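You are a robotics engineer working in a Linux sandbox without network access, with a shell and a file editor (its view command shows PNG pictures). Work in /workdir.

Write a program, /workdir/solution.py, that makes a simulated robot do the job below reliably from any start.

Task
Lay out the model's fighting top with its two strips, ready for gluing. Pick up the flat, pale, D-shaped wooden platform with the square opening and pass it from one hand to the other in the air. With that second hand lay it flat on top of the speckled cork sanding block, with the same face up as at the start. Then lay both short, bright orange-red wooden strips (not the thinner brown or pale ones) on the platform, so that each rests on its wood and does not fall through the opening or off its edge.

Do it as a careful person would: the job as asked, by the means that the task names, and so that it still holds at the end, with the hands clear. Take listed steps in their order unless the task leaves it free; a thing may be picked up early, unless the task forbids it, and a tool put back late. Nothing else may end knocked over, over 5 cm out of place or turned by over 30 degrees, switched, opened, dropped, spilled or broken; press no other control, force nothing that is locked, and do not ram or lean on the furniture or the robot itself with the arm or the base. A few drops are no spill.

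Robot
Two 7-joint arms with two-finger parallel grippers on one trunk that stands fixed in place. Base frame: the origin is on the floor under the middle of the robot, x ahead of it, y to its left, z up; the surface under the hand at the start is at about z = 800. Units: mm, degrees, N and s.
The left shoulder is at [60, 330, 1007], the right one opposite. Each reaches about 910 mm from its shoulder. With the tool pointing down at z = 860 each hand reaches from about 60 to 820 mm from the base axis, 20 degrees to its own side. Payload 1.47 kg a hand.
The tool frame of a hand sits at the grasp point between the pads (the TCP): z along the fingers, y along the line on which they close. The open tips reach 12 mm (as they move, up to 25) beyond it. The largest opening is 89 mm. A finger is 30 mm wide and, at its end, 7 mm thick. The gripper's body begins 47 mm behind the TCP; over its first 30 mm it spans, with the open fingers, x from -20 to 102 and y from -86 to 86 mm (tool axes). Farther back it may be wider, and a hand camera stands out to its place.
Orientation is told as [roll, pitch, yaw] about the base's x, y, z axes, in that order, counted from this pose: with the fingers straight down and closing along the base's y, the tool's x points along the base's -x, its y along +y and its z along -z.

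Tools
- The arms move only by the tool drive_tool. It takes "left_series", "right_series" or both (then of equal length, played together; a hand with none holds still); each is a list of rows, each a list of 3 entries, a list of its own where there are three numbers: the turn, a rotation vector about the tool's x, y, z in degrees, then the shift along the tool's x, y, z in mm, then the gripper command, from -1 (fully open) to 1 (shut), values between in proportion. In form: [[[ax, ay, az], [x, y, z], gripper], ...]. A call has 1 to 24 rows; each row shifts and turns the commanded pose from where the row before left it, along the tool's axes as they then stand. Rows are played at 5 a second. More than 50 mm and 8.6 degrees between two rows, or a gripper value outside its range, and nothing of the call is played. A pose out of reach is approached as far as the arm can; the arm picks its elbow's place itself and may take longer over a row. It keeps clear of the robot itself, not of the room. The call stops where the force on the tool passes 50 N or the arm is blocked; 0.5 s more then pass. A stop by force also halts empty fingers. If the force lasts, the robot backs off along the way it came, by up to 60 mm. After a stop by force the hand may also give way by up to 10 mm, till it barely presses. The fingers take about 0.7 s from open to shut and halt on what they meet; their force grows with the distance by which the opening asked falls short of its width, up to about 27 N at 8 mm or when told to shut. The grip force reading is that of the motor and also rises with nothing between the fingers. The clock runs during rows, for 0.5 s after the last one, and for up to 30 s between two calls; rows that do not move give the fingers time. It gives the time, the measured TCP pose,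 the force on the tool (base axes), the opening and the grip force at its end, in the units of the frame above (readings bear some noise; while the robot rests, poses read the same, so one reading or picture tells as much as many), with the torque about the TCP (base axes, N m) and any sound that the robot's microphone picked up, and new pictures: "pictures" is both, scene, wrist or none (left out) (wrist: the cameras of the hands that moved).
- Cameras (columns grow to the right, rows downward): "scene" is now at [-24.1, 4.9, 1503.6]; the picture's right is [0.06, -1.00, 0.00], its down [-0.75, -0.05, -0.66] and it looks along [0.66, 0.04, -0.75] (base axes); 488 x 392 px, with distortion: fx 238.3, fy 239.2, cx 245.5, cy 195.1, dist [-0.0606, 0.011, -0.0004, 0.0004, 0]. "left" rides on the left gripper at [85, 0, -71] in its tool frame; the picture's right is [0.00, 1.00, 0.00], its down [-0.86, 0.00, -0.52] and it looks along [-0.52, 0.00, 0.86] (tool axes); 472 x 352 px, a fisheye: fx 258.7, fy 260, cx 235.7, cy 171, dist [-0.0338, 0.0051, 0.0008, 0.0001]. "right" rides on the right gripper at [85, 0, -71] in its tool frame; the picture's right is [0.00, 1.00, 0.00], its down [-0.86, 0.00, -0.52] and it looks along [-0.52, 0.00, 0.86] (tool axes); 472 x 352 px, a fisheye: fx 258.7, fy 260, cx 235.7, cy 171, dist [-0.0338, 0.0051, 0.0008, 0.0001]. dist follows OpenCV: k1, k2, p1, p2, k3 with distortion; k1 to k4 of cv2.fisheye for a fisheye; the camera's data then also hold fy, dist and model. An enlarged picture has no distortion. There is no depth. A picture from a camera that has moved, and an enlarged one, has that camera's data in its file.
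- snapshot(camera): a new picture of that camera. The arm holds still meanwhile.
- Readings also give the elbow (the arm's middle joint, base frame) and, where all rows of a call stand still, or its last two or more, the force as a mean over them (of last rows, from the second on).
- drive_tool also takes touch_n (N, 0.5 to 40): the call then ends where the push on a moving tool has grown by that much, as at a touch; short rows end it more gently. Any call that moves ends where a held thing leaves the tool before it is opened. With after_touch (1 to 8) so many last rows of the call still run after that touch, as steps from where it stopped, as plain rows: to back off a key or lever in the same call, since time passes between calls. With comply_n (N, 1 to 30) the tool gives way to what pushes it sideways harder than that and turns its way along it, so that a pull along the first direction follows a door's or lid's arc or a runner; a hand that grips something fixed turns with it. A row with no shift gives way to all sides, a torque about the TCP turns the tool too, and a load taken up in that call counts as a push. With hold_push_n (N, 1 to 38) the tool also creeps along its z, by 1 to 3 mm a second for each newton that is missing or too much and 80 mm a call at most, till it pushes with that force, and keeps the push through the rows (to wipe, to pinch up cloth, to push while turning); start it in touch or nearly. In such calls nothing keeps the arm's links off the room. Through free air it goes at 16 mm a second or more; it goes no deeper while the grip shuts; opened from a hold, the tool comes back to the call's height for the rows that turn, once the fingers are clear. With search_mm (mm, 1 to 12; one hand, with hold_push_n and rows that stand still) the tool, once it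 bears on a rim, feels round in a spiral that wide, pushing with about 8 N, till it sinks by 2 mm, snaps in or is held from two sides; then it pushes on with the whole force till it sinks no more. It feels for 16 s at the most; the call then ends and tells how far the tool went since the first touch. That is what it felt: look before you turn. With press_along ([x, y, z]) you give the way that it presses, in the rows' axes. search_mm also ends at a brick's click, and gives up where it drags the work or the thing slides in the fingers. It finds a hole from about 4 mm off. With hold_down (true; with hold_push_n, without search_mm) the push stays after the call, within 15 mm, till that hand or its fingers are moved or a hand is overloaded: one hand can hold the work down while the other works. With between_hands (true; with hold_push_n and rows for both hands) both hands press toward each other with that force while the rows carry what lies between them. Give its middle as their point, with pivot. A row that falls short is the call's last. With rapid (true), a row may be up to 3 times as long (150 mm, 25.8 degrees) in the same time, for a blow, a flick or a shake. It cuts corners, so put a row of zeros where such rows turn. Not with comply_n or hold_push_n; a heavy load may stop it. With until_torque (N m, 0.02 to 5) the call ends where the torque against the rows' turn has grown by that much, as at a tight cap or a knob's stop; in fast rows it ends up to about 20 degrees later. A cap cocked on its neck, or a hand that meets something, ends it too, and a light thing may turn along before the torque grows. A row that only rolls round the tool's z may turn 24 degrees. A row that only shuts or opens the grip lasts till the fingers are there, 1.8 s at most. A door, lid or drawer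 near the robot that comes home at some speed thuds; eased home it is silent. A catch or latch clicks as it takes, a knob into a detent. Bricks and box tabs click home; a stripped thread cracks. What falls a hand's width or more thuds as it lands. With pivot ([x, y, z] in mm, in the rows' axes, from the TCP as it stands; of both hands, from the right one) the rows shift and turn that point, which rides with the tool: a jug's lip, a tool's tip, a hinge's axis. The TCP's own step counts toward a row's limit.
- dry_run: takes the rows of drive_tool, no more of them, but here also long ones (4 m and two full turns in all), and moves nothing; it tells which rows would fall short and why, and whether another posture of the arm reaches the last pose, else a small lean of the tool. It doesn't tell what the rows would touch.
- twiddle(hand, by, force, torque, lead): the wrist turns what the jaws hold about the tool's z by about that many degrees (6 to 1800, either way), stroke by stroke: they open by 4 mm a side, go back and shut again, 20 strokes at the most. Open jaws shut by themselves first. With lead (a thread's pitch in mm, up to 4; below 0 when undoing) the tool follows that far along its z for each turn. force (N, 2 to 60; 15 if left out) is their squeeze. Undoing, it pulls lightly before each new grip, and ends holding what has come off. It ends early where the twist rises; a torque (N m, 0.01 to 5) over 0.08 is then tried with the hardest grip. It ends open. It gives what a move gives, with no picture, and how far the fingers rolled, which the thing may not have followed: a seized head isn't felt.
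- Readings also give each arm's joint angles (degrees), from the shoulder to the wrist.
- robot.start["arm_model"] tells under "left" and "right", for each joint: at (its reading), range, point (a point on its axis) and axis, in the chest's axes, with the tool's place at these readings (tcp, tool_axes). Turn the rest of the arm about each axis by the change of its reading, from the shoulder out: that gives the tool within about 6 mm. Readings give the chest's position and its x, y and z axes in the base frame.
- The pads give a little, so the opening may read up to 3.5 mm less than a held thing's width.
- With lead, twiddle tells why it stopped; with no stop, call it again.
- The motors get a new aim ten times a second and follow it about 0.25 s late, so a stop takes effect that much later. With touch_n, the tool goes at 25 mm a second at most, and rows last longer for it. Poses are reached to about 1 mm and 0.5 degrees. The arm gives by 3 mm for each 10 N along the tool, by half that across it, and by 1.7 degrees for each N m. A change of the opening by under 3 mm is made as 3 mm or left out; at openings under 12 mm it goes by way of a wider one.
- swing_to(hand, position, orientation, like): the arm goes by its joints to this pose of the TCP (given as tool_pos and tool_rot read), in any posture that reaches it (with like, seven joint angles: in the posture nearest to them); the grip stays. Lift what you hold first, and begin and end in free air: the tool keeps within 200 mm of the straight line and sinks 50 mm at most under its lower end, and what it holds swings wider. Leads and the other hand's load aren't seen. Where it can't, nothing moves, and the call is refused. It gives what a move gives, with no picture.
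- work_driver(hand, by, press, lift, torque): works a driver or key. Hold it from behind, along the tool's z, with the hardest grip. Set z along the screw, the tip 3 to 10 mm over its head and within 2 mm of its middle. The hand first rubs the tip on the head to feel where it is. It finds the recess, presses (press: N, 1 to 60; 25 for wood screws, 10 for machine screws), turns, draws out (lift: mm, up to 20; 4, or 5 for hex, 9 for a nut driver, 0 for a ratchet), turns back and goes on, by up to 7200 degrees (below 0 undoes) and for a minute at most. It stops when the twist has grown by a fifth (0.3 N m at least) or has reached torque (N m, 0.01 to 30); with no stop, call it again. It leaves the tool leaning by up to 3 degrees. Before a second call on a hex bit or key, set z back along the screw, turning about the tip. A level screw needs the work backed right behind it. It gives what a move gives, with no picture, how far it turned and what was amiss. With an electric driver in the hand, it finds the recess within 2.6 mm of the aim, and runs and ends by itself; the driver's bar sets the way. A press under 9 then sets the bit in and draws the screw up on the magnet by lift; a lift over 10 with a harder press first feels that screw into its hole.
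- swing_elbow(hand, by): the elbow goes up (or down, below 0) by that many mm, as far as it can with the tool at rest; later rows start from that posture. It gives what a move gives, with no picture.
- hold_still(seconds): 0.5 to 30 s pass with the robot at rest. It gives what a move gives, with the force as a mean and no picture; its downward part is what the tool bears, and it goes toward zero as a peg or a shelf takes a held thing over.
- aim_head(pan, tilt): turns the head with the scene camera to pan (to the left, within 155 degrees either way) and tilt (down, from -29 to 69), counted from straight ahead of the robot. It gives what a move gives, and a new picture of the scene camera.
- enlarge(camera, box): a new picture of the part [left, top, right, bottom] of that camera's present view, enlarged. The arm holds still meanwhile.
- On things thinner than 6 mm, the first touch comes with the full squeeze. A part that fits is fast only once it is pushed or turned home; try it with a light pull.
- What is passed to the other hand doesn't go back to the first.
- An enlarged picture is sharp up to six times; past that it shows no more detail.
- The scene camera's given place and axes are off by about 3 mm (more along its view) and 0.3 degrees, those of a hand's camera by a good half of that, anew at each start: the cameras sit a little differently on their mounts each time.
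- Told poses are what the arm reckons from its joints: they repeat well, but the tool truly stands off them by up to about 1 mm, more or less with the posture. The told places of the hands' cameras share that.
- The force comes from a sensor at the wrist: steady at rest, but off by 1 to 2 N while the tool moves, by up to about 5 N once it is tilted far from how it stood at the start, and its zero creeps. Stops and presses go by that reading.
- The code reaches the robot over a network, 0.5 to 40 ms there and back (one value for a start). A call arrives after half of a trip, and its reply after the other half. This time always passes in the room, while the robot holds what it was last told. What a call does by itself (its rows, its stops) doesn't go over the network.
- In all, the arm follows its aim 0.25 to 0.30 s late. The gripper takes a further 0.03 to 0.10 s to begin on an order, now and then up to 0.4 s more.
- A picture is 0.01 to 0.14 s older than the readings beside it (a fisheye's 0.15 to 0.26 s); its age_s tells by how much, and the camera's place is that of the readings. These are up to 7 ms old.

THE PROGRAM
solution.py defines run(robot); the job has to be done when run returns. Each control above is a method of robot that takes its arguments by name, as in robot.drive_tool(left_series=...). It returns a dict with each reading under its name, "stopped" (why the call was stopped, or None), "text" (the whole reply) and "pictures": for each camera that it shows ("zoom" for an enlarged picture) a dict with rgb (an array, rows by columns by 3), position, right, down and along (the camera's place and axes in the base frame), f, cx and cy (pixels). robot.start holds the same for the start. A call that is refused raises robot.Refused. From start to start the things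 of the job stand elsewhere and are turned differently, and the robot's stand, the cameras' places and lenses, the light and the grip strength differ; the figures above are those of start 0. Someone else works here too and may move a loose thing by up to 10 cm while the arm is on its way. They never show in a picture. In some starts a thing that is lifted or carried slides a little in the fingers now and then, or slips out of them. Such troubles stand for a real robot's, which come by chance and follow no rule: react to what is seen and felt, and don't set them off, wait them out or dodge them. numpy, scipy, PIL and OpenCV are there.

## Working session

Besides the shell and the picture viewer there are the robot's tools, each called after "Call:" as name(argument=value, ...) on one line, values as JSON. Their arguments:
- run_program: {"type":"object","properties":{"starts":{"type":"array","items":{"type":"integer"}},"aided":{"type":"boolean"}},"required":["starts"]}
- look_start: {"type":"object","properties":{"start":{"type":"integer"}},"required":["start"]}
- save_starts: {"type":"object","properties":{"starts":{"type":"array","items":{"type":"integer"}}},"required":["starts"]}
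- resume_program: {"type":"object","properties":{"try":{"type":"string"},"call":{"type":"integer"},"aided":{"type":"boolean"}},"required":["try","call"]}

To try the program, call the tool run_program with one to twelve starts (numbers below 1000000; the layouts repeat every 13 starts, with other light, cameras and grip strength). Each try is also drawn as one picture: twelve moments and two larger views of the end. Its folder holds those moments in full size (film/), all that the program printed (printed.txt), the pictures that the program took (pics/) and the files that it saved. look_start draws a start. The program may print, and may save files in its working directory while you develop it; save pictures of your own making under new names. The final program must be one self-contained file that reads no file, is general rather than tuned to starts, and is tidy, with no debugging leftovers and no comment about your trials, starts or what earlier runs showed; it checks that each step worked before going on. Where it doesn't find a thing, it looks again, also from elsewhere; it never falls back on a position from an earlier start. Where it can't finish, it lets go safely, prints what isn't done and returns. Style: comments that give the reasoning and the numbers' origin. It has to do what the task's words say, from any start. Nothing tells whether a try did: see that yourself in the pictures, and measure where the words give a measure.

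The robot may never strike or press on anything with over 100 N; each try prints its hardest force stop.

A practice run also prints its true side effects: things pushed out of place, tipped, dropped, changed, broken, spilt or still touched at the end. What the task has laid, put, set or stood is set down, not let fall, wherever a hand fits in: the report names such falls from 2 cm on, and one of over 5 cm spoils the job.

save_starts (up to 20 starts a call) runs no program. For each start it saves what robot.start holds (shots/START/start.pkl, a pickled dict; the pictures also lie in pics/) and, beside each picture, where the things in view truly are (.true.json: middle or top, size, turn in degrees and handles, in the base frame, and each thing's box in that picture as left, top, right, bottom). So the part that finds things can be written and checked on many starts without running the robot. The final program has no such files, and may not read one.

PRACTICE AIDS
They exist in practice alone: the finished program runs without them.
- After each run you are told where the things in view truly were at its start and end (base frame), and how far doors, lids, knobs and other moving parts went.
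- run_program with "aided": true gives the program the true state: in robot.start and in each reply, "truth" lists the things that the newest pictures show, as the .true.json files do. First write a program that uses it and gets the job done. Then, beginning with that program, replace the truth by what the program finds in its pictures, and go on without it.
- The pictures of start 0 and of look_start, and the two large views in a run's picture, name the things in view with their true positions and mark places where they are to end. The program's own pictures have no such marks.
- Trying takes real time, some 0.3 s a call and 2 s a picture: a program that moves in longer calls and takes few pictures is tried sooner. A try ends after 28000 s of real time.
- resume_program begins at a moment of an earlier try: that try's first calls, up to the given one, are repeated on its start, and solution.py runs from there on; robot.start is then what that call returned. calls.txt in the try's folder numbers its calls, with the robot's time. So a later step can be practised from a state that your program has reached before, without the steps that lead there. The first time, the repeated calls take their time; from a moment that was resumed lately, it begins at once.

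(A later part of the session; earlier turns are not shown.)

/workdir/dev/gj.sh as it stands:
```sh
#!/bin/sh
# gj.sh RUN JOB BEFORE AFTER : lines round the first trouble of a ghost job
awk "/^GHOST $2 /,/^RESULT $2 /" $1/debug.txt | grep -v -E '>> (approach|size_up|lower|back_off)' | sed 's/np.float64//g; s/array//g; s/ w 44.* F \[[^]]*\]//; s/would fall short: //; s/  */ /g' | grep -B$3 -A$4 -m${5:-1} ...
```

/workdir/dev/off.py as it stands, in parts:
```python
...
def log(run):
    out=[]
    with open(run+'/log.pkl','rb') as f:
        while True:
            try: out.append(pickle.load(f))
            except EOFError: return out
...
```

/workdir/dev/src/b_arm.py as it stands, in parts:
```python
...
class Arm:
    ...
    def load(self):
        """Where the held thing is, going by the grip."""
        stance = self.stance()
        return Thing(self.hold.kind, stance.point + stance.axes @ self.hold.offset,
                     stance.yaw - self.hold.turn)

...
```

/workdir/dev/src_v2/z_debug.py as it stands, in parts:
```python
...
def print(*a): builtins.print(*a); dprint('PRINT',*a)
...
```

```bash
cd /workdir; grep -E "^>>|^<<|PRINT|DRY|SIGHT.*platform" runs/029_start46/debug.txt | grep -vE "lower|search_tile" | cut -c1-200 | awk '/INJECT/{f=1} f' | head -90
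```

```text
PRINT INJECT drop in lay_platform row 11/17
PRINT Trying again: the platform left the right hand.
>> back_off
>> lay_platform
>> size_up_block
>> search 
   SIGHT right platform 230 [706.1 171.9 804.5] 2.5 s0.54 err [199.1  99.9 -15. ] 173.5 tilt 26
   SIGHT right platform 230 [508.8  75.9 804.5] 204.5 s0.58 err [  1.8   3.9 -15. ] 15.5 tilt 26
   SIGHT right platform 80 [507.6  68.2 804.5] 191.0 s0.32 err [  0.6  -3.8 -15. ] 2.0 tilt 26
   SIGHT right platform 80 [503.   88.8 804.5] 192.3 s0.26 err [ -4.   16.8 -15. ] 3.3 tilt 26
   SIGHT right platform 80 [507.4  48.7 833. ] 192.0 s0.35 err [  0.4 -23.3  13.5] 3.0 tilt 26
   SIGHT right platform 80 [501.4   6.6 833. ] 99.7 s0.24 err [ -5.6 -65.4  13.5] -89.3 tilt 26
   SIGHT right platform 230 [ 315.6 -797.3  804.5] -1.1 s0.70 err [-191.4 -869.3  -15. ] 169.9 tilt 26
   SIGHT right platform 80 [ 314.2 -797.9  804.5] -1.2 s0.70 err [-192.8 -869.9  -15. ] 169.8 tilt 26
   SIGHT right platform 80 [ 313.9 -798.1  804.5] -1.4 s0.70 err [-193.1 -870.1  -15. ] 169.6 tilt 26
   SIGHT right platform 80 [ 325.4 -755.2  833. ] 0.1 s0.75 err [-181.6 -827.2   13.5] 171.1 tilt 26
   SIGHT right platform 80 [ 324.3 -706.9  833. ] 0.2 s0.33 err [-182.7 -778.9   13.5] 171.2 tilt 26
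>> reach_for ('platform', array([ 325.4, -755.2,  833. ]), np.float64(0.1)) 
>> approach 
<< approach ('right', ('carry', 0, 20))
>> measure right ('platform', array([ 325.4, -755.2,  833. ]), np.float64(0.1))
   SIGHT right platform 80 [ 321.7 -739.5  833. ] -0.7 s0.28 err [-185.3 -811.5   13.5] 170.3 tilt 26
   SIGHT right platform 80 [ 321.7 -762.9  833. ] -0.0 s0.24 err [-185.3 -834.9   13.5] 171.0 tilt 26
PRINT Trying again: the platform isn't where it was.
>> back_off
>> lay_platform
>> size_up_block
>> search 
   SIGHT scene platform 230 [779.6   3.9 804.5] 339.0 s0.68 err [272.6 -68.1 -15. ] 150.0 tilt 26
   SIGHT scene platform 80 [749.6  21.7 804.5] 70.0 s0.31 err [242.6 -50.3 -15. ] -119.0 tilt 26
   SIGHT scene platform 80 [778.6   2.5 804.5] 340.1 s0.31 err [271.6 -69.5 -15. ] 151.1 tilt 26
   SIGHT scene platform 80 [708.8  14.  833. ] 160.7 s0.30 err [201.8 -58.   13.5] -28.3 tilt 26
   SIGHT scene platform 80 [744.7   0.3 833. ] 340.3 s0.29 err [237.7 -71.7  13.5] 151.3 tilt 26
   SIGHT right platform 230 [ 801.4 -647.   804.5] 85.2 s0.53 err [ 294.4 -719.   -15. ] -103.8 tilt 26
   SIGHT right platform 230 [ 314.5 -794.8  804.5] 357.2 s0.62 err [-192.5 -866.8  -15. ] 168.2 tilt 26
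   SIGHT right platform 80 [ 314.2 -798.7  804.5] -0.1 s0.60 err [-192.8 -870.7  -15. ] 170.9 tilt 26
   SIGHT right platform 80 [ 314.1 -819.3  804.5] -0.1 s0.56 err [-192.9 -891.3  -15. ] 170.9 tilt 26
   SIGHT right platform 80 [ 325.5 -755.3  833. ] -0.9 s0.64 err [-181.5 -827.3   13.5] 170.1 tilt 26
   SIGHT right platform 80 [ 326.3 -706.7  833. ] -0.7 s0.29 err [-180.7 -778.7   13.5] 170.3 tilt 26
>> reach_for ('platform', array([ 325.5, -755.3,  833. ]), np.float64(359.1)) 
>> approach 
<< approach ('right', ('carry', 0, 20))
>> measure right ('platform', array([ 325.5, -755.3,  833. ]), np.float64(359.1))
   SIGHT right platform 80 [ 321.3 -744.2  833. ] 0.1 s0.25 err [-185.7 -816.2   13.5] 171.1 tilt 26
   SIGHT right platform 80 [ 321.5 -765.   833. ] -1.0 s0.24 err [-185.5 -837.    13.5] 170.0 tilt 26
PRINT Trying again: the platform isn't where it was.
>> back_off
>> lay_platform
>> size_up_block
>> search 
>> approach 
<< approach ('left', None)
>> measure left ('block', array([493.7,  10.8, 830. ]), np.float64(4.0))
>> search 
   SIGHT scene platform 230 [523.5  71.5 804.5] 205.7 s0.51 err [ 16.5  -0.5 -15. ] 16.7 tilt 26
   SIGHT scene platform 230 [779.5   4.  804.5] 338.6 s0.68 err [272.5 -68.  -15. ] 149.6 tilt 26
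   SIGHT scene platform 80 [749.6  21.8 804.5] 70.1 s0.31 err [242.6 -50.2 -15. ] -118.9 tilt 26
   SIGHT scene platform 80 [778.7   2.4 804.5] 339.7 s0.29 err [271.7 -69.6 -15. ] 150.7 tilt 26
   SIGHT scene platform 80 [709.   14.1 833. ] 160.7 s0.29 err [202.  -57.9  13.5] -28.3 tilt 26
   SIGHT scene platform 80 [745.2   1.  833. ] 340.0 s0.30 err [238.2 -71.   13.5] 151.0 tilt 26
   SIGHT right platform 230 [ 799.9 -646.2  804.5] 85.5 s0.52 err [ 292.9 -718.2  -15. ] -103.5 tilt 26
   SIGHT right platform 230 [773.6  -1.8 804.5] 339.6 s0.57 err [266.6 -73.8 -15. ] 150.6 tilt 26
   SIGHT right platform 80 [696.7 -45.6 804.5] 340.7 s0.06 err [ 189.7 -117.6  -15. ] 151.7 tilt 26
   SIGHT right platform 80 [716.3 -56.9 804.5] 95.1 s0.05 err [ 209.3 -128.9  -15. ] -93.9 tilt 26
   SIGHT right platform 80 [690.4 -90.7 833. ] 66.3 s0.20 err [ 183.4 -162.7   13.5] -122.7 tilt 26
   SIGHT right platform 80 [671.3 -81.7 833. ] 246.1 s0.19 err [ 164.3 -153.7   13.5] 57.1 tilt 26
   SIGHT right platform 230 [ 319.1 -790.9  804.5] -1.2 s0.56 err [-187.9 -862.9  -15. ] 169.8 tilt 26
   SIGHT right platform 80 [ 314.1 -798.6  804.5] -1.0 s0.56 err [-192.9 -870.6  -15. ] 170.0 tilt 26
   SIGHT right platform 80 [ 314.9 -751.4  804.5] -0.7 s0.27 err [-192.1 -823.4  -15. ] 170.3 tilt 26
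   SIGHT right platform 80 [ 325.3 -756.3  833. ] -0.7 s0.61 err [-181.7 -828.3   13.5] 170.3 tilt 26
   SIGHT right platform 80 [ 325.5 -755.8  833. ] 0.1 s0.59 err [-181.5 -827.8   13.5] 171.1 tilt 26
>> reach_for ('platform', array([ 325.3, -756.3,  833. ]), np.float64(-0.7)) 
>> approach 
<< approach ('right', ('carry', 0, 20))
>> measure right ('platform', array([ 325.3, -756.3,  833. ]), np.float64(-0.7))
   SIGHT right platform 80 [ 321.5 -748.1  833. ] -0.5 s0.26 err [-185.5 -820.1   13.5] 170.5 tilt 26
   SIGHT right platform 80 [ 322.3 -732.2  833. ] 180.0 s0.26 err [-184.7 -804.2   13.5] -9.0 tilt 26
PRINT Trying again: the platform isn't where it was.
>> back_off
>> lay_platform
>> size_up_block
>> search 
   SIGHT scene platform 230 [779.7   3.9 804.5] 339.2 s0.65 err [272.7 -68.1 -15. ] 150.2 tilt 26
   SIGHT scene platform 80 [778.5   2.4 804.5] 340.1 s0.30 err [271.5 -69.6 -15. ] 151.1 tilt 26
   SIGHT scene platform 80 [749.6  21.7 804.5] 70.1 s0.28 err [242.6 -50.3 -15. ] -118.9 tilt 26
   SIGHT scene platform 80 [745.    1.1 833. ] 340.1 s0.30 err [238.  -70.9  13.5] 151.1 tilt 26
   SIGHT scene platform 80 [708.9  14.1 833. ] 160.6 s0.30 err [201.9 -57.9  13.5] -28.4 tilt 26
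   SIGHT right platform 230 [ 801.6 -646.9  804.5] 84.8 s0.55 err [ 294.6 -718.9  -15. ] -104.2 tilt 26
   SIGHT right platform 80 [ 713.1 -718.8  804.5] -1.9 s0.00 err [ 206.1 -790.8  -15. ] 169.1 tilt 26
   SIGHT right platform 80 [ 734.3 -718.8  804.5] -1.9 s0.00 err [ 227.3 -790.8  -15. ] 169.1 tilt 26
```

```bash
cd /workdir; grep -E "^>>|^<<|PRINT|DRY|HOLD|hold fits" runs/029_start46/debug.txt | grep -vE "lower|search_tile" | cut -c1-200 | awk '/INJECT/{f=1} f' | sed -n 40,110p; grep -n "SIGHT.*platform 80" runs/029_start46/debug.txt | awk '$0 ~ /s0\.[6-9]/' | cut -c1-140 | tail -22
```

```text
<< approach ('right', ('carry', 0, 20))
>> measure right ('platform', array([ 324.8, -755.7,  833. ]), np.float64(359.5))
PRINT Trying again: the platform isn't where it was.
>> back_off
>> lay_platform
>> size_up_block
>> search 
>> reach_for ('platform', array([508.8,  74.8, 833. ]), np.float64(190.0)) 
>> approach 
<< approach ('right', ('carry', 180, 20))
>> measure right ('platform', array([508.8,  74.8, 833. ]), np.float64(190.0))
PRINT Trying again: the platform isn't where it was.
>> back_off
>> lay_platform
>> size_up_block
>> search 
>> approach 
<< approach ('left', None)
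>> measure left ('block', array([493. ,  10.9, 830. ]), np.float64(4.9))
>> reach_for ('platform', array([466.9, 103.9, 804.5]), np.float64(179.8)) 
>> approach 
<< approach ('right', ('carry', 180, 20))
>> measure right ('platform', array([466.9, 103.9, 804.5]), np.float64(179.8))
>> take right ('carry', 180, 20) ('platform', array([463.9, 103.5, 804.5]), np.float64(179.5))
>> approach <generator object Job.layings at 0x7f9e74aa03d0>
<< approach ('right', (array([512.9,  11. , 833. ]), np.float64(185.22468078583347)))
   HOLD before [-7.   0.  17.4] 20 err [-0.8 -0.4  0.2] 0.3 tilt 1
>> measure_hold right
   hold fits [(0.85, 0.0), (0.84, 1.1), (0.84, 1.2)]
   HOLD after [-7.  -0.  17.5] 19.7 err [-0.8 -0.4  0.2] 0.3 tilt 1
>> set_down right [512.9  11.  833. ] 185.22468078583347 
>> cork_shows right
>> measure right ('platform', array([512.9,  11. , 833. ]), np.float64(185.2)) ('block', array([512.9,  11. , 830. ]), np.float64(5.2))
>> lay_strip ('platform', array([512.6,  11.5, 833. ]), np.float64(185.2)) 1
>> reach_for ('strip', array([358.7, 126.7, 804.5]), 95.8) 
>> approach 
<< approach ('left', ('carry', 180, 10))
>> measure left ('strip', array([358.7, 126.7, 804.5]), 95.8)
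>> take left ('carry', 180, 10) ('strip', array([356.7, 123.8, 804.5]), 96.6)
>> approach 
PRINT INJECT drop in lay_strip row 3/15
PRINT Trying again: the strip left the left hand.
>> back_off
>> lay_strip ('platform', array([512.6,  11.5, 833. ]), np.float64(185.2)) 1
>> reach_for ('strip', array([844.2, -53.9, 804.5]), -169.9) 
>> approach 
<< approach ('right', ('carry', 180, 46))
>> measure right ('strip', array([844.2, -53.9, 804.5]), -169.9)
>> take right ('carry', 180, 46) ('strip', array([839.4, -55.3, 804.5]), -170.3)
>> approach 
<< approach ('right', 0)
>> measure right ('platform', array([512.6,  11.5, 833. ]), np.float64(185.2))
>> set_down right [513.6 -12.  836. ] 186.01211940755366 
>> measure right ('platform', array([512.6,  11.5, 833. ]), np.float64(186.0))
>> measure right ('platform', array([512.6,  11.5, 833. ]), np.float64(185.3)) ('strip', array([513.6, -12. , 836. ]), np.float64(186.0))
>> lay_strip ('platform', array([512.4,  11.3, 833. ]), np.float64(185.3)) -1
>> search 
>> reach_for ('strip', array([394.6, 105.5, 804.5]), 112.2) 
>> approach 
<< approach ('left', ('carry', 180, 10))
>> measure left ('strip', array([394.6, 105.5, 804.5]), 112.2)
>> take left ('carry', 180, 10) ('strip', array([394. , 102.1, 804.5]), 113.0)
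>> approach 
<< approach ('left', 0)
>> measure left ('platform', array([512.4,  11.3, 833. ]), np.float64(185.3))
>> set_down left [512.8  36.  836. ] 185.27797826719737 
>> measure left ('platform', array([516.5,  12.8, 833. ]), np.float64(185.3))
>> measure left ('platform', array([516.6,  12.6, 833. ]), np.float64(184.8)) ('strip', array([513.2, -11.3, 836. ]), np.float64(185.9)) ('strip', array([512.8,  36. , 836. ]), np.float64(185.3))
PRINT Done: the platform lies on the block with both strips on it.
>> back_off
13:   SIGHT scene platform 80 [706.5  95.5 833. ] 273.9 s0.69 err [-24.5  -1.5  26.5] -0.1 tilt 0
52:   SIGHT left platform 80 [731.3  95.6 804.5] 273.8 s0.84 err [ 0.3 -1.4 -2. ] -0.2 tilt 0
185:   SIGHT right platform 80 [ 314.2 -797.9  804.5] -1.2 s0.70 err [-192.8 -869.9  -15. ] 169.8 tilt 26
186:   SIGHT right platform 80 [ 313.9 -798.1  804.5] -1.4 s0.70 err [-193.1 -870.1  -15. ] 169.6 tilt 26
187:   SIGHT right platform 80 [ 325.4 -755.2  833. ] 0.1 s0.75 err [-181.6 -827.2   13.5] 171.1 tilt 26
271:   SIGHT right platform 80 [ 314.2 -798.7  804.5] -0.1 s0.60 err [-192.8 -870.7  -15. ] 170.9 tilt 26
273:   SIGHT right platform 80 [ 325.5 -755.3  833. ] -0.9 s0.64 err [-181.5 -827.3   13.5] 170.1 tilt 26
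411:   SIGHT right platform 80 [ 325.3 -756.3  833. ] -0.7 s0.61 err [-181.7 -828.3   13.5] 170.3 tilt 26
499:   SIGHT right platform 80 [ 314.4 -798.2  804.5] -0.0 s0.62 err [-192.6 -870.2  -15. ] 171.0 tilt 26
501:   SIGHT right platform 80 [ 325.9 -754.8  833. ] -0.2 s0.63 err [-181.1 -826.8   13.5] 170.8 tilt 26
502:   SIGHT right platform 80 [ 324.8 -755.7  833. ] -0.5 s0.65 err [-182.2 -827.7   13.5] 170.5 tilt 26
669:   SIGHT left platform 80 [511.   68.  804.5] 189.9 s0.63 err [  4.  -4. -15.] 0.9 tilt 26
671:   SIGHT left platform 80 [508.8  74.8 833. ] 190.0 s0.65 err [ 1.8  2.8 13.5] 1.0 tilt 26
696:   SIGHT scene platform 80 [466.9 103.9 804.5] 179.8 s0.81 err [ 2.9 -0.1  1. ] -0.2 tilt 0
745:   SIGHT right platform 80 [463.9 103.5 804.5] 179.5 s0.82 err [-0.1 -0.5  1. ] -0.5 tilt 0
785:   SIGHT right platform 80 [512.6  11.5 833. ] 185.2 s0.83 err [-1.4 -0.5 -0.5] 0.2 tilt 0
850:   SIGHT right platform 80 [512.6  11.5 833. ] 186.0 s0.82 err [-1.4 -0.5 -0.5] 1.0 tilt 0
862:   SIGHT right platform 80 [512.6  11.5 833. ] 185.3 s0.82 err [-1.4 -0.5 -0.5] 0.3 tilt 0
871:   SIGHT right platform 80 [512.4  11.3 833. ] 185.3 s0.83 err [-1.6 -0.7 -0.5] 0.3 tilt 0
916:   SIGHT left platform 80 [516.5  12.8 833. ] 185.3 s0.86 err [ 2.5  0.8 -0.5] 0.3 tilt 0
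928:   SIGHT left platform 80 [516.6  12.6 833. ] 184.8 s0.86 err [ 2.6  0.6 -0.5] -0.2 tilt 0
937:   SIGHT left platform 80 [516.6  13.  833. ] 185.2 s0.86 err [ 2.6  1.  -0.5] 0.2 tilt 0
```

```bash
cd /workdir; grep -E "^>>|^<<|PRINT|DRY|HOLD|hold fits" runs/029_start42/debug.txt | grep -vE "lower|search_tile" | cut -c1-200 | awk '/INJECT/{f=1} f' | head -70
```

```text
PRINT INJECT drop in pass_platform row 4/10
PRINT Trying again: the platform left the left hand.
>> back_off
>> pass_platform
>> size_up_block
>> search 
>> reach_for ('platform', array([655.8,  94.7, 804.5]), np.float64(261.3)) 
>> approach 
<< approach ('left', ('pass', 0, 58))
>> measure left ('platform', array([655.8,  94.7, 804.5]), np.float64(261.3))
>> take left ('pass', 0, 58) ('platform', array([658. ,  96.2, 804.5]), np.float64(260.0))
PRINT Trying again: the left hand missed the platform.
>> back_off
>> pass_platform
>> size_up_block
>> reach_for ('platform', array([658. ,  96.2, 804.5]), np.float64(260.0)) 
>> approach 
<< approach ('right', ('pass', 180, 58))
>> measure right ('platform', array([658. ,  96.2, 804.5]), np.float64(260.0))
>> take right ('pass', 180, 58) ('platform', array([657.6,  98.7, 804.5]), np.float64(260.5))
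PRINT Trying again: the right hand missed the platform.
>> back_off
>> pass_platform
>> size_up_block
>> search 
>> approach 
<< approach ('right', None)
>> measure right ('block', array([432.9, -44.8, 830. ]), np.float64(61.5))
>> reach_for ('platform', array([653.2,  94.7, 804.5]), np.float64(260.7)) 
>> approach 
<< approach ('left', ('pass', 0, 58))
>> measure left ('platform', array([653.2,  94.7, 804.5]), np.float64(260.7))
>> take left ('pass', 0, 58) ('platform', array([655.6,  95.8, 804.5]), np.float64(259.5))
PRINT Trying again: the left hand missed the platform.
>> back_off
>> pass_platform
>> size_up_block
>> reach_for ('platform', array([655.6,  95.8, 804.5]), np.float64(259.5)) 
>> approach 
<< approach ('right', ('pass', 180, 58))
>> measure right ('platform', array([655.6,  95.8, 804.5]), np.float64(259.5))
>> take right ('pass', 180, 58) ('platform', array([654.7,  97.9, 804.5]), np.float64(261.5))
PRINT Trying again: the right hand missed the platform.
>> back_off
>> pass_platform
>> size_up_block
>> reach_for ('platform', array([654.7,  97.9, 804.5]), np.float64(261.5)) 
>> approach 
<< approach ('left', ('carry', 90, 20))
>> measure left ('platform', array([654.7,  97.9, 804.5]), np.float64(261.5))
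>> take left ('carry', 90, 20) ('platform', array([651.5,  99.1, 804.5]), np.float64(259.2))
>> put_aside left 
>> approach 
<< approach ('left', (array([560. ,  84.8, 803. ]), -86.15543079492855))
>> set_down left [560.   84.8 803. ] -86.15543079492855
>> pass_platform
>> size_up_block
>> reach_for ('platform', array([560. ,  84.8, 803. ]), -86.2) 
>> approach 
<< approach ('left', ('pass', 0, 58))
>> measure left ('platform', array([560. ,  84.8, 803. ]), -86.2)
>> take left ('pass', 0, 58) ('platform', array([559.3,  82.3, 803. ]), np.float64(-86.5))
>> approach 
<< approach ('left', (array([530. ,  54.8, 875. ]), -90))
   HOLD before [-8.7  0.  22.1] 58 err [-0.5 -1.5 -0.6] 0.1 tilt 0
>> measure_hold left
   hold fits [(0.79, 0.0), (0.79, -1.4), (0.79, -1.4)]
   HOLD after [-8.6 -0.  22.3] 58.4 err [-0.5 -1.8 -0.6] 0.1 tilt 0
>> lay_platform
>> size_up_block
```

```bash
cd /workdir; awk '/INJECT/{f=1} f' runs/029_start42/debug.txt | sed -n 1,48p | cut -c1-210; sed -n 178,190p runs/029_start46/debug.txt | cut -c1-160; ls runs/029_start46/pics | head -60 | tr '\n' ' '
```

```text
PRINT INJECT drop in pass_platform row 4/10
39 t58 l 10 p [529.2  68.6 894.9] r [-0. 58. 90.] q [   9   16    2  122   74   59 -131] ez 1273 w 69.1 F [-0.3 -0.1  0. ] 
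PRINT Trying again: the platform left the left hand.
>> back_off
40 t60 l 5 p [477.7  97.3 990.4] r [ 0. 58. 90.] q [   6   -3    0  130   67   65 -120] ez 1301 w 69.1 F [-0.4  0.2 -0.2] 
41 t63 SWING left p [ 200.3  704.9 1090.7] q [-80 -31   8 131   6  59  -5] ez 1284 None
42 t64 l 1 p [ 200.5  704.9 1089.6] r [   0.   20. -110.] q [-80 -31   8 131   6  59  -5] ez 1284 w 88.8 F [-0.1  0.1 -0.1] 
>> pass_platform
>> size_up_block
>> search 
45 snapshot {'camera': 'scene'}
>> search_tile scene  [650.   -6.8 800. ]
46 enlarge {'camera': 'scene', 'box': [185, 141, 305, 230]}
   SIGHT scene platform 230 [654.5  96.  804.5] 260.9 s0.64 err [-3.5 -2.  -1. ] 0.9 tilt 4
47 enlarge {'camera': 'scene', 'box': [197, 161, 239, 194]}
   SIGHT scene platform 80 [655.8  94.7 804.5] 261.3 s0.62 err [-2.2 -3.3 -1. ] 1.3 tilt 4
   SIGHT scene platform 80 [712.3 133.2 804.5] 171.2 s0.28 err [54.3 35.2 -1. ] -88.8 tilt 4
   SIGHT scene platform 80 [626.7  92.2 833. ] 260.7 s0.57 err [-31.3  -5.8  27.5] 0.7 tilt 4
   SIGHT scene platform 80 [683.8 126.9 833. ] 171.8 s0.27 err [25.8 28.9 27.5] -88.2 tilt 4
>> reach_for ('platform', array([655.8,  94.7, 804.5]), np.float64(261.3)) 
>> approach 
49 t74 l 24 p [618. 161. 908.] r [ 1. 54. 96.] q [   6   24   -8  106   67   66 -123] ez 1251 w 88.8 F [-0.5  0.  -0.2] 
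50 t76 l 4 p [658.1 108.9 894.8] r [-0. 58. 81.] q [   5   42   -4   81   62   78 -123] ez 1188 w 88.8 F [-0.3  0.2  0. ] 
51 t78 l 4 p [657.9 108.9 879.1] r [-0. 58. 81.] q [   5   43   -3   81   62   77 -124] ez 1182 w 88.8 F [-0.4  0.   0.1] 
<< approach ('left', ('pass', 0, 58))
>> measure left ('platform', array([655.8,  94.7, 804.5]), np.float64(261.3))
52 snapshot {'camera': 'left'}
53 enlarge {'camera': 'left', 'box': [130, 153, 340, 352]}
   SIGHT left platform 80 [658.   96.2 804.5] 260.0 s0.81 err [ 0.  -1.8 -1. ] 0.0 tilt 4
   SIGHT left platform 80 [651.6  57.1 804.5] 80.1 s0.21 err [ -6.4 -40.9  -1. ] -179.9 tilt 4
54 t81 l 5 p [659.8 110.3 853.4] r [ 0. 58. 80.] q [   4   47   -3   78   61   78 -125] ez 1165 w 84.0 F [-0.2  0.3 -0.1] 
>> lower Stance(point=array([660.5, 110. , 821.8]), yaw=np.float64(260.0132018299037), lean=58)
55 t83 l 8 p [660.8 110.1 828. ] r [-0. 58. 79.] q [   4   50   -2   78   62   76 -128] ez 1153 w 84.0 F [-0.4  0.   0. ] 
56 t85 l 11 p [661.1 109.6 822.5] r [ 0. 58. 80.] q [   4   51   -2   78   62   76 -128] ez 1149 w 84.0 F [-0.4 -0.5  0.4] TOUCH
57 t86 l 2 p [661.1 109.7 822.5] r [ 0. 58. 80.] q [   4   51   -2   78   62   76 -128] ez 1149 w 84.0 F [-0.4 -0.3  0.5] 
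<< lower 0.7014330791187149
58 t87 l 3 p [659.9 109.6 823.5] r [ 0. 58. 80.] q [   4   50   -2   78   62   76 -128] ez 1152 w 84.0 F [-0.3 -0.3  0.1] 
>> take left ('pass', 0, 58) ('platform', array([658. ,  96.2, 804.5]), np.float64(260.0))
59 t88 l 1 p [660.9 109.8 825.3] r [ 0. 58. 80.] q [   4   50   -2   78   62   76 -127] ez 1152 w 69.1 F [1.  0.3 2.8] 
60 t89 l 1 p [660.5 109.9 823.7] r [ 0. 58. 80.] q [   4   50   -2   78   62   76 -128] ez 1150 w 84.5 F [-0.1  0.1  0.4] 
PRINT Trying again: the left hand missed the platform.
>> back_off
61 t91 l 7 p [603.9 130.8 989.6] r [ 0. 58. 80.] q [   2   25   -3   92   58   83 -119] ez 1248 w 84.5 F [-0.4  0.   0. ] 
62 t94 SWING left p [ 199.9  704.8 1089.9] q [-80 -31   8 132   6  59  -5] ez 1284 None
63 t95 l 1 p [ 201.4  704.9 1090.1] r [   0.   20. -111.] q [-80 -31   8 131   6  59  -5] ez 1284 w 88.8 F [ 0.4  0.2 -0.1] 
>> pass_platform
>> size_up_block
>> reach_for ('platform', array([658. ,  96.2, 804.5]), np.float64(260.0)) 
95 enlarge {'camera': 'right', 'box': [151, 111, 397, 337]}
>> search_tile right  [ 623.8 -665.6  800. ]
96 enlarge {'camera': 'right', 'box': [388, 38, 472, 245]}
>> search_tile right  [ 304.  -652.7  800. ]
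97 enlarge {'camera': 'right', 'box': [312, 182, 469, 350]}
   SIGHT right platform 230 [ 315.6 -797.3  804.5] -1.1 s0.70 err [-191.4 -869.3  -15. ] 169.9 tilt 26
98 enlarge {'camera': 'right', 'box': [420, 252, 462, 305]}
   SIGHT right platform 80 [ 314.2 -797.9  804.5] -1.2 s0.70 err [-192.8 -869.9  -15. ] 169.8 tilt 26
   SIGHT right platform 80 [ 313.9 -798.1  804.5] -1.4 s0.70 err [-193.1 -870.1  -15. ] 169.6 tilt 26
   SIGHT right platform 80 [ 325.4 -755.2  833. ] 0.1 s0.75 err [-181.6 -827.2   13.5] 171.1 tilt 26
   SIGHT right platform 80 [ 324.3 -706.9  833. ] 0.2 s0.33 err [-182.7 -778.9   13.5] 171.2 tilt 26
>> reach_for ('platform', array([ 325.4, -755.2,  833. ]), np.float64(0.1)) 
>> approach 
000_left.json 000_left.png 000_right.json 000_right.png 000_scene.json 000_scene.png 004_scene.json 004_scene.png 005_zoom.json 005_zoom.png 006_zoom.json 006_zoom.png 007_zoom.json 007_zoom.png 009_zoom.json 009_zoom.png 010_zoom.json 010_zoom.png 011_zoom.json 011_zoom.png 016_left.json 016_left.png 017_zoom.json 017_zoom.png 029_left.json 029_left.png 030_zoom.json 030_zoom.png 053_left.json 053_left.png 054_zoom.json 054_zoom.png 073_scene.json 073_scene.png 074_zoom.json 074_zoom.png 075_zoom.json 075_zoom.png 076_zoom.json 076_zoom.png 077_zoom.json 077_zoom.png 079_zoom.json 079_zoom.png 080_zoom.json 080_zoom.png 081_zoom.json 081_zoom.png 083_zoom.json 083_zoom.png 084_zoom.json 084_zoom.png 085_zoom.json 085_zoom.png 087_zoom.json 087_zoom.png 088_zoom.json 088_zoom.png 089_zoom.json 089_zoom.png 
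```

```bash
cd /workdir; python3 -c "
from PIL import Image
import glob
fs=['runs/029_start46/pics/%s'%f for f in sorted(__import__('os').listdir('runs/029_start46/pics')) if f.endswith('png') and 88<=int(f[:3])<=99]
print(fs)
ims=[Image.open(f).convert('RGB') for f in fs]
sel=[ims[0],ims[-2],ims[-1]]
sel=[i for i,f in zip(ims,fs) if 'right' in f][:1]+ims[-2:]
W=sum(i.width for i in sel);H=max(i.height for i in sel)
o=Image.new('RGB',(W,H));x=0
for i in sel:o.paste(i,(x,0));x+=i.width
o.save('/tmp/o.png');print(o.size)"
```

```text
['runs/029_start46/pics/088_zoom.png', 'runs/029_start46/pics/089_zoom.png', 'runs/029_start46/pics/091_zoom.png', 'runs/029_start46/pics/092_zoom.png', 'runs/029_start46/pics/093_zoom.png', 'runs/029_start46/pics/095_zoom.png', 'runs/029_start46/pics/097_right.png', 'runs/029_start46/pics/098_zoom.png', 'runs/029_start46/pics/099_zoom.png']
(1416, 472)
```

View /tmp/o.png

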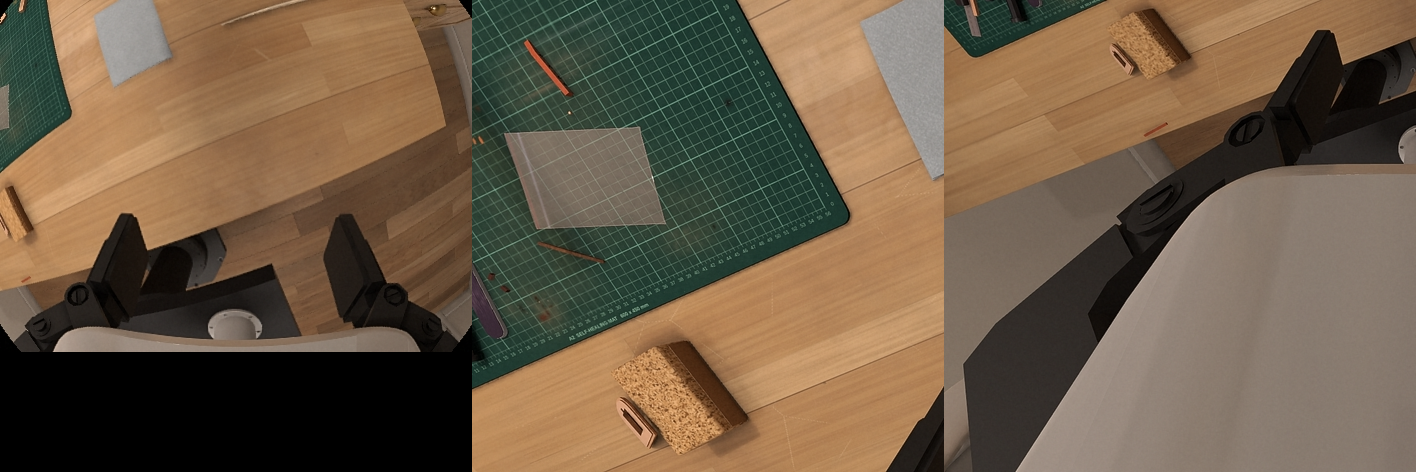

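```bash
cd /workdir; for d in runs/0{19,20,21,22,23,24,25,26,27,28,29}_start*; do [ -f $d/debug.txt ] || continue; n=$(awk '/^>> lay_platform/{f=1} /^>> lay_strip/{f=0} f && /^>> put_aside/{c++} END{print c+0}' $d/debug.txt); p=$(grep -c "PRINT Trying" $d/debug.txt); s=${d##*start}; echo "$d L$((s%13)) aside_after_pass=$n troubles=$p"; done | awk '{print}' | grep -v "aside_after_pass=0 troubles=0"; ls runs | grep -E "start(12|25|38|51|64)$"
```

```text
runs/019_start10 L10 aside_after_pass=0 troubles=2
runs/019_start12 L12 aside_after_pass=0 troubles=1
runs/020_start23 L10 aside_after_pass=0 troubles=2
runs/020_start25 L12 aside_after_pass=0 troubles=2
runs/020_start30 L4 aside_after_pass=0 troubles=2
runs/020_start33 L7 aside_after_pass=0 troubles=2
runs/021_start34 L8 aside_after_pass=0 troubles=2
runs/021_start35 L9 aside_after_pass=0 troubles=2
runs/021_start36 L10 aside_after_pass=0 troubles=9
runs/021_start37 L11 aside_after_pass=0 troubles=9
runs/021_start38 L12 aside_after_pass=0 troubles=4
runs/021_start39 L0 aside_after_pass=0 troubles=1
runs/021_start40 L1 aside_after_pass=0 troubles=9
runs/021_start41 L2 aside_after_pass=0 troubles=2
runs/022_start57 L5 aside_after_pass=0 troubles=2
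runs/022_start59 L7 aside_after_pass=0 troubles=2
runs/022_start60 L8 aside_after_pass=0 troubles=1
runs/022_start61 L9 aside_after_pass=0 troubles=3
runs/022_start63 L11 aside_after_pass=0 troubles=2
runs/026_start0 L0 aside_after_pass=0 troubles=27
runs/026_start1 L1 aside_after_pass=0 troubles=9
runs/026_start11 L11 aside_after_pass=0 troubles=10
runs/026_start12 L12 aside_after_pass=0 troubles=10
runs/026_start2 L2 aside_after_pass=0 troubles=18
runs/026_start22 L9 aside_after_pass=1 troubles=24
runs/026_start25 L12 aside_after_pass=0 troubles=23
runs/026_start35 L9 aside_after_pass=4 troubles=21
runs/026_start38 L12 aside_after_pass=0 troubles=9
runs/026_start9 L9 aside_after_pass=0 troubles=4
runs/027_start12 L12 aside_after_pass=0 troubles=1
runs/027_start2 L2 aside_after_pass=0 troubles=4
runs/027_start22 L9 aside_after_pass=0 troubles=4
runs/027_start25 L12 aside_after_pass=0 troubles=13
runs/027_start3 L3 aside_after_pass=0 troubles=3
runs/027_start9 L9 aside_after_pass=0 troubles=5
runs/028_start4 L4 aside_after_pass=0 troubles=1
runs/028_start64 L12 aside_after_pass=1 troubles=2
runs/029_start34 L8 aside_after_pass=0 troubles=3
runs/029_start36 L10 aside_after_pass=0 troubles=2
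runs/029_start37 L11 aside_after_pass=0 troubles=4
runs/029_start39 L0 aside_after_pass=0 troubles=1
runs/029_start40 L1 aside_after_pass=0 troubles=2
runs/029_start42 L3 aside_after_pass=0 troubles=6
runs/029_start43 L4 aside_after_pass=0 troubles=3
runs/029_start44 L5 aside_after_pass=0 troubles=2
runs/029_start45 L6 aside_after_pass=0 troubles=2
runs/029_start46 L7 aside_after_pass=0 troubles=7
014_start12
016_start12
019_start12
020_start25
021_start38
022_start64
026_start12
026_start25
026_start38
027_start12
027_start25
028_start64
```

```bash
cd /workdir; awk '/^>> take/{f=1} /^>> lay_strip/{exit} f' runs/028_start64/debug.txt | grep -v SIGHT | cut -c1-230 | head -90; sh dev/gj.sh 2>/dev/null | head -1
```

```text
>> take left ('carry', 180, 20) ('platform', array([390. , 571.3, 804.5]), np.float64(225.1))
59 t105 l 1 p [391.1 571.9 824.8] r [   0.   20. -134.] q [-84  -5  50 157   2   6   9] ez 1301 w 74.1 F [-0.3  0.2  3.4] 
60 t106 l 5 p [390.9 570.9 879.1] r [   0.   20. -134.] q [-70 -17  38 154  17  20  -1] ez 1299 w 74.1 F [0.  0.  0.1] 
>> put_aside left 
>> approach 
62 t110 l 11 p [434.8 267.2 894.5] r [   0.   20. -130.] q [-50 -42  69 149  30  43  43] ez 1237 w 74.1 F [-0.3  0.5  0. ] 
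63 t111 l 4 p [437.  267.8 876.8] r [   0.   20. -129.] q [-53 -39  72 149  31  39  44] ez 1242 w 74.1 F [0.1 0.4 0.2] 
<< approach ('left', (array([436.7, 266.9, 803. ]), -129.50396428762832))
>> set_down left [436.7 266.9 803. ] -129.50396428762832
64 t113 l 5 p [437.2 267.5 846.6] r [   0.   20. -129.] q [-58 -37  80 151  33  33  45] ez 1243 w 74.1 F [0.1 0.2 0.2] 
>> lower Stance(point=array([437.1, 267.4, 821.8]), yaw=50.49603571237168, lean=20)
65 t115 l 6 p [437.6 267.  831.2] r [   0.   20. -129.] q [-61 -36  85 151  34  30  45] ez 1246 w 74.1 F [0.1 0.2 0.3] 
66 t117 l 16 p [437.2 267.5 821.7] r [   0.   20. -129.] q [-63 -35  88 151  34  28  45] ez 1247 w 74.1 F [0.  0.2 0.4] TOUCH
67 t118 l 2 p [437.  267.3 821.7] r [   0.   20. -130.] q [-63 -34  87 151  34  28  45] ez 1247 w 74.1 F [-0.3  0.3  0.2] 
<< lower -0.08879961240984358
68 t119 l 3 p [437.3 267.3 822.6] r [   0.   20. -130.] q [-63 -35  87 151  34  28  45] ez 1247 w 74.1 F [-0.3  0.3  0.1] 
69 t120 l 1 p [437.3 267.3 822.6] r [   0.   20. -130.] q [-63 -35  87 151  34  28  45] ez 1247 w 83.1 F [-0.1  0.2  0.3] 
70 t122 l 5 p [437.6 267.5 877.8] r [   0.   20. -130.] q [-53 -39  72 149  31  39  44] ez 1242 w 83.1 F [0.  0.2 0.2] 
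71 t123 l 1 p [437.7 267.5 877.7] r [   0.   20. -130.] q [-53 -39  72 149  31  39  44] ez 1242 w 88.7 F [-0.2  0.1  0.2] 
>> pass_platform
>> size_up_block
72 t125 l 6 p [378.4 277.7 990.1] r [   0.   20. -130.] q [-37 -57  47 148  25  65  39] ez 1195 w 88.7 F [ 0.1  0.4 -0.2] 
73 t128 SWING left p [-143.4  674.  1089.9] q [-117  -31   -2  132   -2   59    1] ez 1285 None
>> reach_for ('platform', array([436.7, 266.9, 803. ]), -129.5) 
>> approach 
77 t134 l 24 p [401.8 462.2 935.9] r [  -0.   50. -112.] q [-60 -56  66 165  10  22  60] ez 1186 w 88.7 F [-0.1  0.3  0.5] 
78 t136 l 10 p [417.4 243.3 895.2] r [   1.   58. -129.] q [-39 -65  88 156  13  33  81] ez 1130 w 88.7 F [-0.1  0.4  0.2] 
79 t138 l 4 p [417.1 243.3 877.8] r [  -0.   58. -130.] q [-41 -65  92 156  14  31  83] ez 1128 w 88.7 F [0.1 0.3 0. ] 
<< approach ('left', ('pass', 180, 58))
>> measure left ('platform', array([436.7, 266.9, 803. ]), -129.5)
80 snapshot {'camera': 'left'}
81 enlarge {'camera': 'left', 'box': [131, 138, 336, 337]}
82 t141 l 5 p [419.4 243.1 851.4] r [  -0.   58. -130.] q [-45 -64  98 155  16  28  85] ez 1126 w 84.0 F [-0.4  0.3  0.5] 
>> lower Stance(point=array([419.2, 243. , 820.3]), yaw=np.float64(50.291337110568804), lean=58)
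83 t143 l 8 p [419.  243.3 826.1] r [   0.   58. -130.] q [-48 -65 103 155  17  25  88] ez 1116 w 84.0 F [-0.1  0.3  0.1] 
84 t146 l 10 p [418.5 242.6 820. ] r [  -0.   58. -130.] q [-48 -65 105 155  17  25  89] ez 1116 w 84.0 F [-0.2  0.4  0.9] TOUCH
85 t146 l 2 p [418.6 242.5 820. ] r [  -0.   58. -130.] q [-48 -65 105 155  17  25  89] ez 1116 w 84.0 F [-0.2  0.5  0.4] 
<< lower -0.2985669208812851
86 t148 l 3 p [419.5 243.4 821. ] r [   0.   58. -130.] q [-49 -65 104 155  18  25  89] ez 1116 w 84.0 F [0.  0.2 0. ] 
>> take left ('pass', 180, 58) ('platform', array([438.7, 266.5, 803. ]), np.float64(-129.7))
87 t149 l 1 p [419.4 243.  821.5] r [   0.   58. -130.] q [-48 -65 104 155  17  25  89] ez 1116 w 74.1 F [-0.3  0.1  3.5] 
88 t151 l 5 p [419.8 243.7 875.9] r [   0.   58. -130.] q [-42 -65  93 156  14  31  83] ez 1127 w 74.1 F [-0.2  0.3  0.2] 
>> approach 
90 t156 l 24 p [560.4 247.6 895.3] r [  0.  58. 105.] q [-162  -53  131   99  -87  -94   37] ez 1152 w 74.1 F [0.2 0.2 0.2] 
91 t158 l 6 p [428.  296.7 894.3] r [  0.  58. 105.] q [-163  -42  125  129 -101  -94   14] ez 1204 w 74.1 F [0.1 0.2 0.1] 
92 t159 l 4 p [429.5 297.  894.3] r [ -0.  58. 105.] q [-163  -42  126  130 -100  -94   14] ez 1204 w 74.1 F [ 0.1 -0.1  0.3] 
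<< approach ('left', (array([436.7, 266.9, 875. ]), -255))
94 t164 r 21 p [453.3 187.1 921.1] r [  0.  60. -75.] q [ 167  -50 -112  108   26   23  -94] ez 1177 w 84.9 F [-0.3 -0.3  0. ] 
95 t166 r 4 p [457.2 191.3 922.2] r [  0.  60. -75.] q [ 168  -50 -113  106   25   24  -94] ez 1175 w 84.9 F [-0.4 -0.3 -0.1] 
   HOLD before [-0.   0.  36.1] 58 err [-0.6  2.2  0.6] -0.1 tilt 0
>> measure_hold left
96 snapshot {'camera': 'left'}
97 enlarge {'camera': 'left', 'box': [136, 122, 335, 307]}
   hold fits [(0.82, 0.0), (0.82, 0.4), (0.82, 0.4)]
   HOLD after [ 0.7  0.  37.1] 57.9 err [-0.3  1.   0.6] -0.1 tilt 0
98 t167 l 3 p [428.5 297.3 893.8] r [  0.  58. 105.] q [-163  -42  125  129 -101  -94   14] ez 1204 w 74.1 F [0.1 0.4 0.1] 
99 t168 r 4 p [450.9 217.  906.9] r [ -0.  60. -75.] q [ 173  -53 -115  104   24   21  -93] ez 1161 w 84.9 F [-0.4 -0.4 -0.1] 
100 t171 r 10 p [440.6 250.2 887.6] r [ -0.  60. -75.] q [ 175  -65 -111  101   -1   16  -74] ez 1109 w 84.9 F [-0.3 -0.5  0. ] 
101 t172 r 1 p [441.4 250.3 887.8] r [  0.  60. -75.] q [ 175  -65 -111  101   -1   17  -74] ez 1109 w 74.1 F [ 0.1 -0.1  0. ] 
102 t173 l 1 p [428.5 297.3 893.8] r [  0.  58. 105.] q [-163  -42  125  130 -100  -94   14] ez 1204 w 88.7 F [0.2 0.3 0.3] 
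103 t175 l 7 p [412.4 355.1 931.1] r [  0.  58. 105.] q [-175  -35  128  124 -112  -94   17] ez 1226 w 88.7 F [0.1 0.1 0.3] 
>> lay_platform
>> size_up_block
>> approach <generator object Job.layings at 0x7f0883920500>
104 t177 l 5 p [359.2 351.  989.5] r [  0.  58. 105.] q [-170  -19  121  131 -123  -92   23] ez 1274 w 88.7 F [0.  0.2 0.4] 
105 t183 SWING left p [-144.1  674.5 1090.2] q [-118  -31   -1  131   -1   59    0] ez 1285 None
106 DRY right hand would fall short: row 9, 10, 11, 12 (row 9: joint 1 at its end (1 is at the shoulder); short by 34.0 mm and 0.0 degrees; another posture of the arm reaches the
107 DRY right hand would fall short: row 14, 15, 16, 17 (row 14: joint 1 at its end (1 is at the shoulder); short by 34.0 mm and 0.0 degrees; another posture of the arm reaches t
108 DRY right hand would fall short: row 12, 13, 14, 15 (row 12: joint 1 at its end (1 is at the shoulder); short by 34.0 mm and 0.0 degrees; another posture of the arm reaches t
109 DRY right hand would fall short: row 5, 6, 7, 8 (row 5: joint 1 at its end (1 is at the shoulder); short by 3.0 mm and 0.0 degrees; another posture of the arm reaches the las
110 DRY right hand would fall short: row 8, 9, 10, 11 (row 8: joint 1 at its end (1 is at the shoulder); short by 3.0 mm and 0.0 degrees; another posture of the arm reaches the l
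111 DRY right hand would fall short: row 9, 10, 11, 12 (row 9: joint 1 at its end (1 is at the shoulder); short by 3.0 mm and 0.0 degrees; another posture of the arm reaches the 
112 DRY right hand would fall short: row 9, 10, 11, 12, 13, 14, 15, 16, 17, 18 (row 9: joint 1 at its end (1 is at the shoulder); short by 4.0 mm and 2.0 degrees; no clear postur
113 DRY right hand would fall short: row 11, 12, 13, 14, 15, 16, 17, 18, 19 (row 11: joint 1 at its end (1 is at the shoulder); short by 0.0 mm and 9.0 degrees; no clear posture 
114 DRY right hand would fall short: row 12, 13, 14, 15, 16, 18, 19, 20, 21 (row 12: joint 1 at its end (1 is at the shoulder); short by 4.0 mm and 2.0 degrees; no clear posture 
PRINT Trying again: no hand finds a way.
>> back_off
>> lay_platform
>> size_up_block
>> approach <generator object Job.layings at 0x7f08839209c0>
115 DRY right hand would fall short: row 9, 10, 11, 12 (row 9: joint 1 at its end (1 is at the shoulder); short by 34.0 mm and 0.0 degrees; another posture of the arm reaches the
116 DRY right hand would fall short: row 14, 15, 16, 17 (row 14: joint 1 at its end (1 is at the shoulder); short by 34.0 mm and 0.0 degrees; another posture of the arm reaches t
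117 DRY right hand would fall short: row 12, 13, 14, 15 (row 12: joint 1 at its end (1 is at the shoulder); short by 34.0 mm and 0.0 degrees; another posture of the arm reaches t
118 DRY right hand would fall short: row 5, 6, 7, 8 (row 5: joint 1 at its end (1 is at the shoulder); short by 3.0 mm and 0.0 degrees; another posture of the arm reaches the las
119 DRY right hand would fall short: row 8, 9, 10, 11 (row 8: joint 1 at its end (1 is at the shoulder); short by 3.0 mm and 0.0 degrees; another posture of the arm reaches the l
120 DRY right hand would fall short: row 9, 10, 11, 12 (row 9: joint 1 at its end (1 is at the shoulder); short by 3.0 mm and 0.0 degrees; another posture of the arm reaches the 
121 DRY right hand would fall short: row 9, 10, 11, 12, 13, 14, 15, 16, 17, 18 (row 9: joint 1 at its end (1 is at the shoulder); short by 4.0 mm and 2.0 degrees; no clear postur
122 DRY right hand would fall short: row 11, 12, 13, 14, 15, 16, 17, 18, 19 (row 11: joint 1 at its end (1 is at the shoulder); short by 0.0 mm and 9.0 degrees; no clear posture 
123 DRY right hand would fall short: row 12, 13, 14, 15, 16, 18, 19, 20, 21 (row 12: joint 1 at its end (1 is at the shoulder); short by 4.0 mm and 2.0 degrees; no clear posture 
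PRINT Trying again: no hand finds a way.
```

```bash
cd /workdir; cat dev/off.py | head -40; python3 - <<'E'
import pickle,numpy as np
s=pickle.load(open('shots/0/start.pkl','rb')) if __import__('os').path.exists('shots/0/start.pkl') else None
m=s['arm_model']['left']
for k,v in m.items(): print(k,v)
E
python3 - <<'E'
import pickle,numpy as np
from PIL import Image
f=open('/workdir/runs/029_start46/log.pkl','rb')
L=[]
while True:
    try:L.append(pickle.load(f))
    except EOFError:break
e=[x for x in L if x['n'] in(97,98)]
ims=[Image.fromarray(np.asarray(x['pic']['rgb']).astype('uint8')) for x in e]
W=sum(i.width for i in ims);H=max(i.height for i in ims)
o=Image.new('RGB',(W,H));x=0
for i in ims:o.paste(i,(x,0));x+=i.width
o.save('/tmp/o.png');print(o.size)
E
```

```text
import pickle,glob,sys,numpy as np,cv2,time
sys.path.insert(0,'/workdir/dev')
from mont import mont
def dprint(*a): pass
src=''.join(open('/workdir/dev/src/'+f).read() for f in ('a_base.py','b_arm.py','c_vision.py','c_eyes.py','d_job.py'))
exec(src)
np.set_printoptions(precision=1,suppress=True,linewidth=200)
NAMES={'platform':'fighting top','block':'sanding block','strip':'notched trestletree'}
def log(run):
    out=[]
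    with open(run+'/log.pkl','rb') as f:
        while True:
            try: out.append(pickle.load(f))
            except EOFError: return out
def truths(e,kind): return [Thing(kind,np.array(t['centre'],float)+UP*(t['size'][2]/2-(0.5 if kind!='block' else 0)),t['yaw'],t.get('tilt',0)) for t in e['truth'] if t['name']==NAMES[kind]]
def centre_of(v,z=803):
    H,W=v.rgb.shape[:2]; L=v.lens; d=v.axes@[(W/2-L['cx'])/L['f'],(H/2-L['cy'])/L['f'],1]
    return v.eye+d*(z-v.eye[2])/d[2]
def g8(a,lo,hi): return cv2.cvtColor((np.clip((a-lo)/(hi-lo),0,1)*255).astype(np.uint8),cv2.COLOR_GRAY2BGR)
def bgr(p):
    st=np.arange(-p.middle,p.middle+1)*p.mm; x,y=np.meshgrid(st,st)
    im=lookup(p.view.rgb,p.view.project(p.centre+np.stack([x,y,0*x],-1)))
    return (im*(0.5+0.5*p.shown[...,None]))[:,:,::-1].clip(0,255).astype(np.uint8).copy()
class FakeRig:
    def __init__(s,e): s.now=e['now']
def setup(e):
    rig=FakeRig(e); arms=[Arm(rig,x) for x in ('left','right')]
    for a in arms:
        if a.side in e.get('hold',{}):
            k,turn,lean,off=e['hold'][a.side]; a.hold=Grip(k,'carry',turn,lean,off,73.7 if k=='platform' and turn%180==0 else 56.6 if k=='platform' else 5,84,69)
    cam=e['args'].get('camera')
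    return Eyes(rig,arms),next((a for a in arms if a.side==cam),None),cam,View(e['pic'])
def draw(im,p,T,col=(255,0,0)):
    O=PATTERN[T.kind]
    for c in p.cells(T.point+O[:,:2]@T.axes[:,:2].T): cv2.circle(im,tuple(int(round(x)) for x in c),1,col,-1)
    return im
at [66.84, -40.72, -37.47, 124.31, -23.35, 90.09, -143.32]
range [[-175.0, 175.0], [-116.0, 118.0], [-175.0, 175.0], [-3.0, 181.0], [-175.0, 175.0], [-95.0, 178.0], [-175.0, 175.0]]
point [[60.0, 330.0, 0.0], [60.0, 330.0, 0.0], [-15.2, 505.7, 222.1], [26.6, 489.3, 249.3], [319.6, 309.4, 320.6], [319.6, 309.4, 320.6], [380.5, 264.0, 223.5]]
axis [[0.0, 0.0, -1.0], [0.9194, 0.3933, 0.0], [0.2565, -0.5998, -0.7579], [0.5484, 0.736, -0.3968], [-0.802, 0.5973, -0.0005], [0.5973, 0.802, -0.0006], [0.0011, -0.0001, 1.0]]
slides [False, False, False, False, False, False, False]
tcp [380.3, 264.0, 73.7]
tool_axes [[-1.0, -0.0001, 0.0011], [-0.0001, 1.0, 0.0001], [-0.0011, 0.0001, -1.0]]
(944, 472)
```

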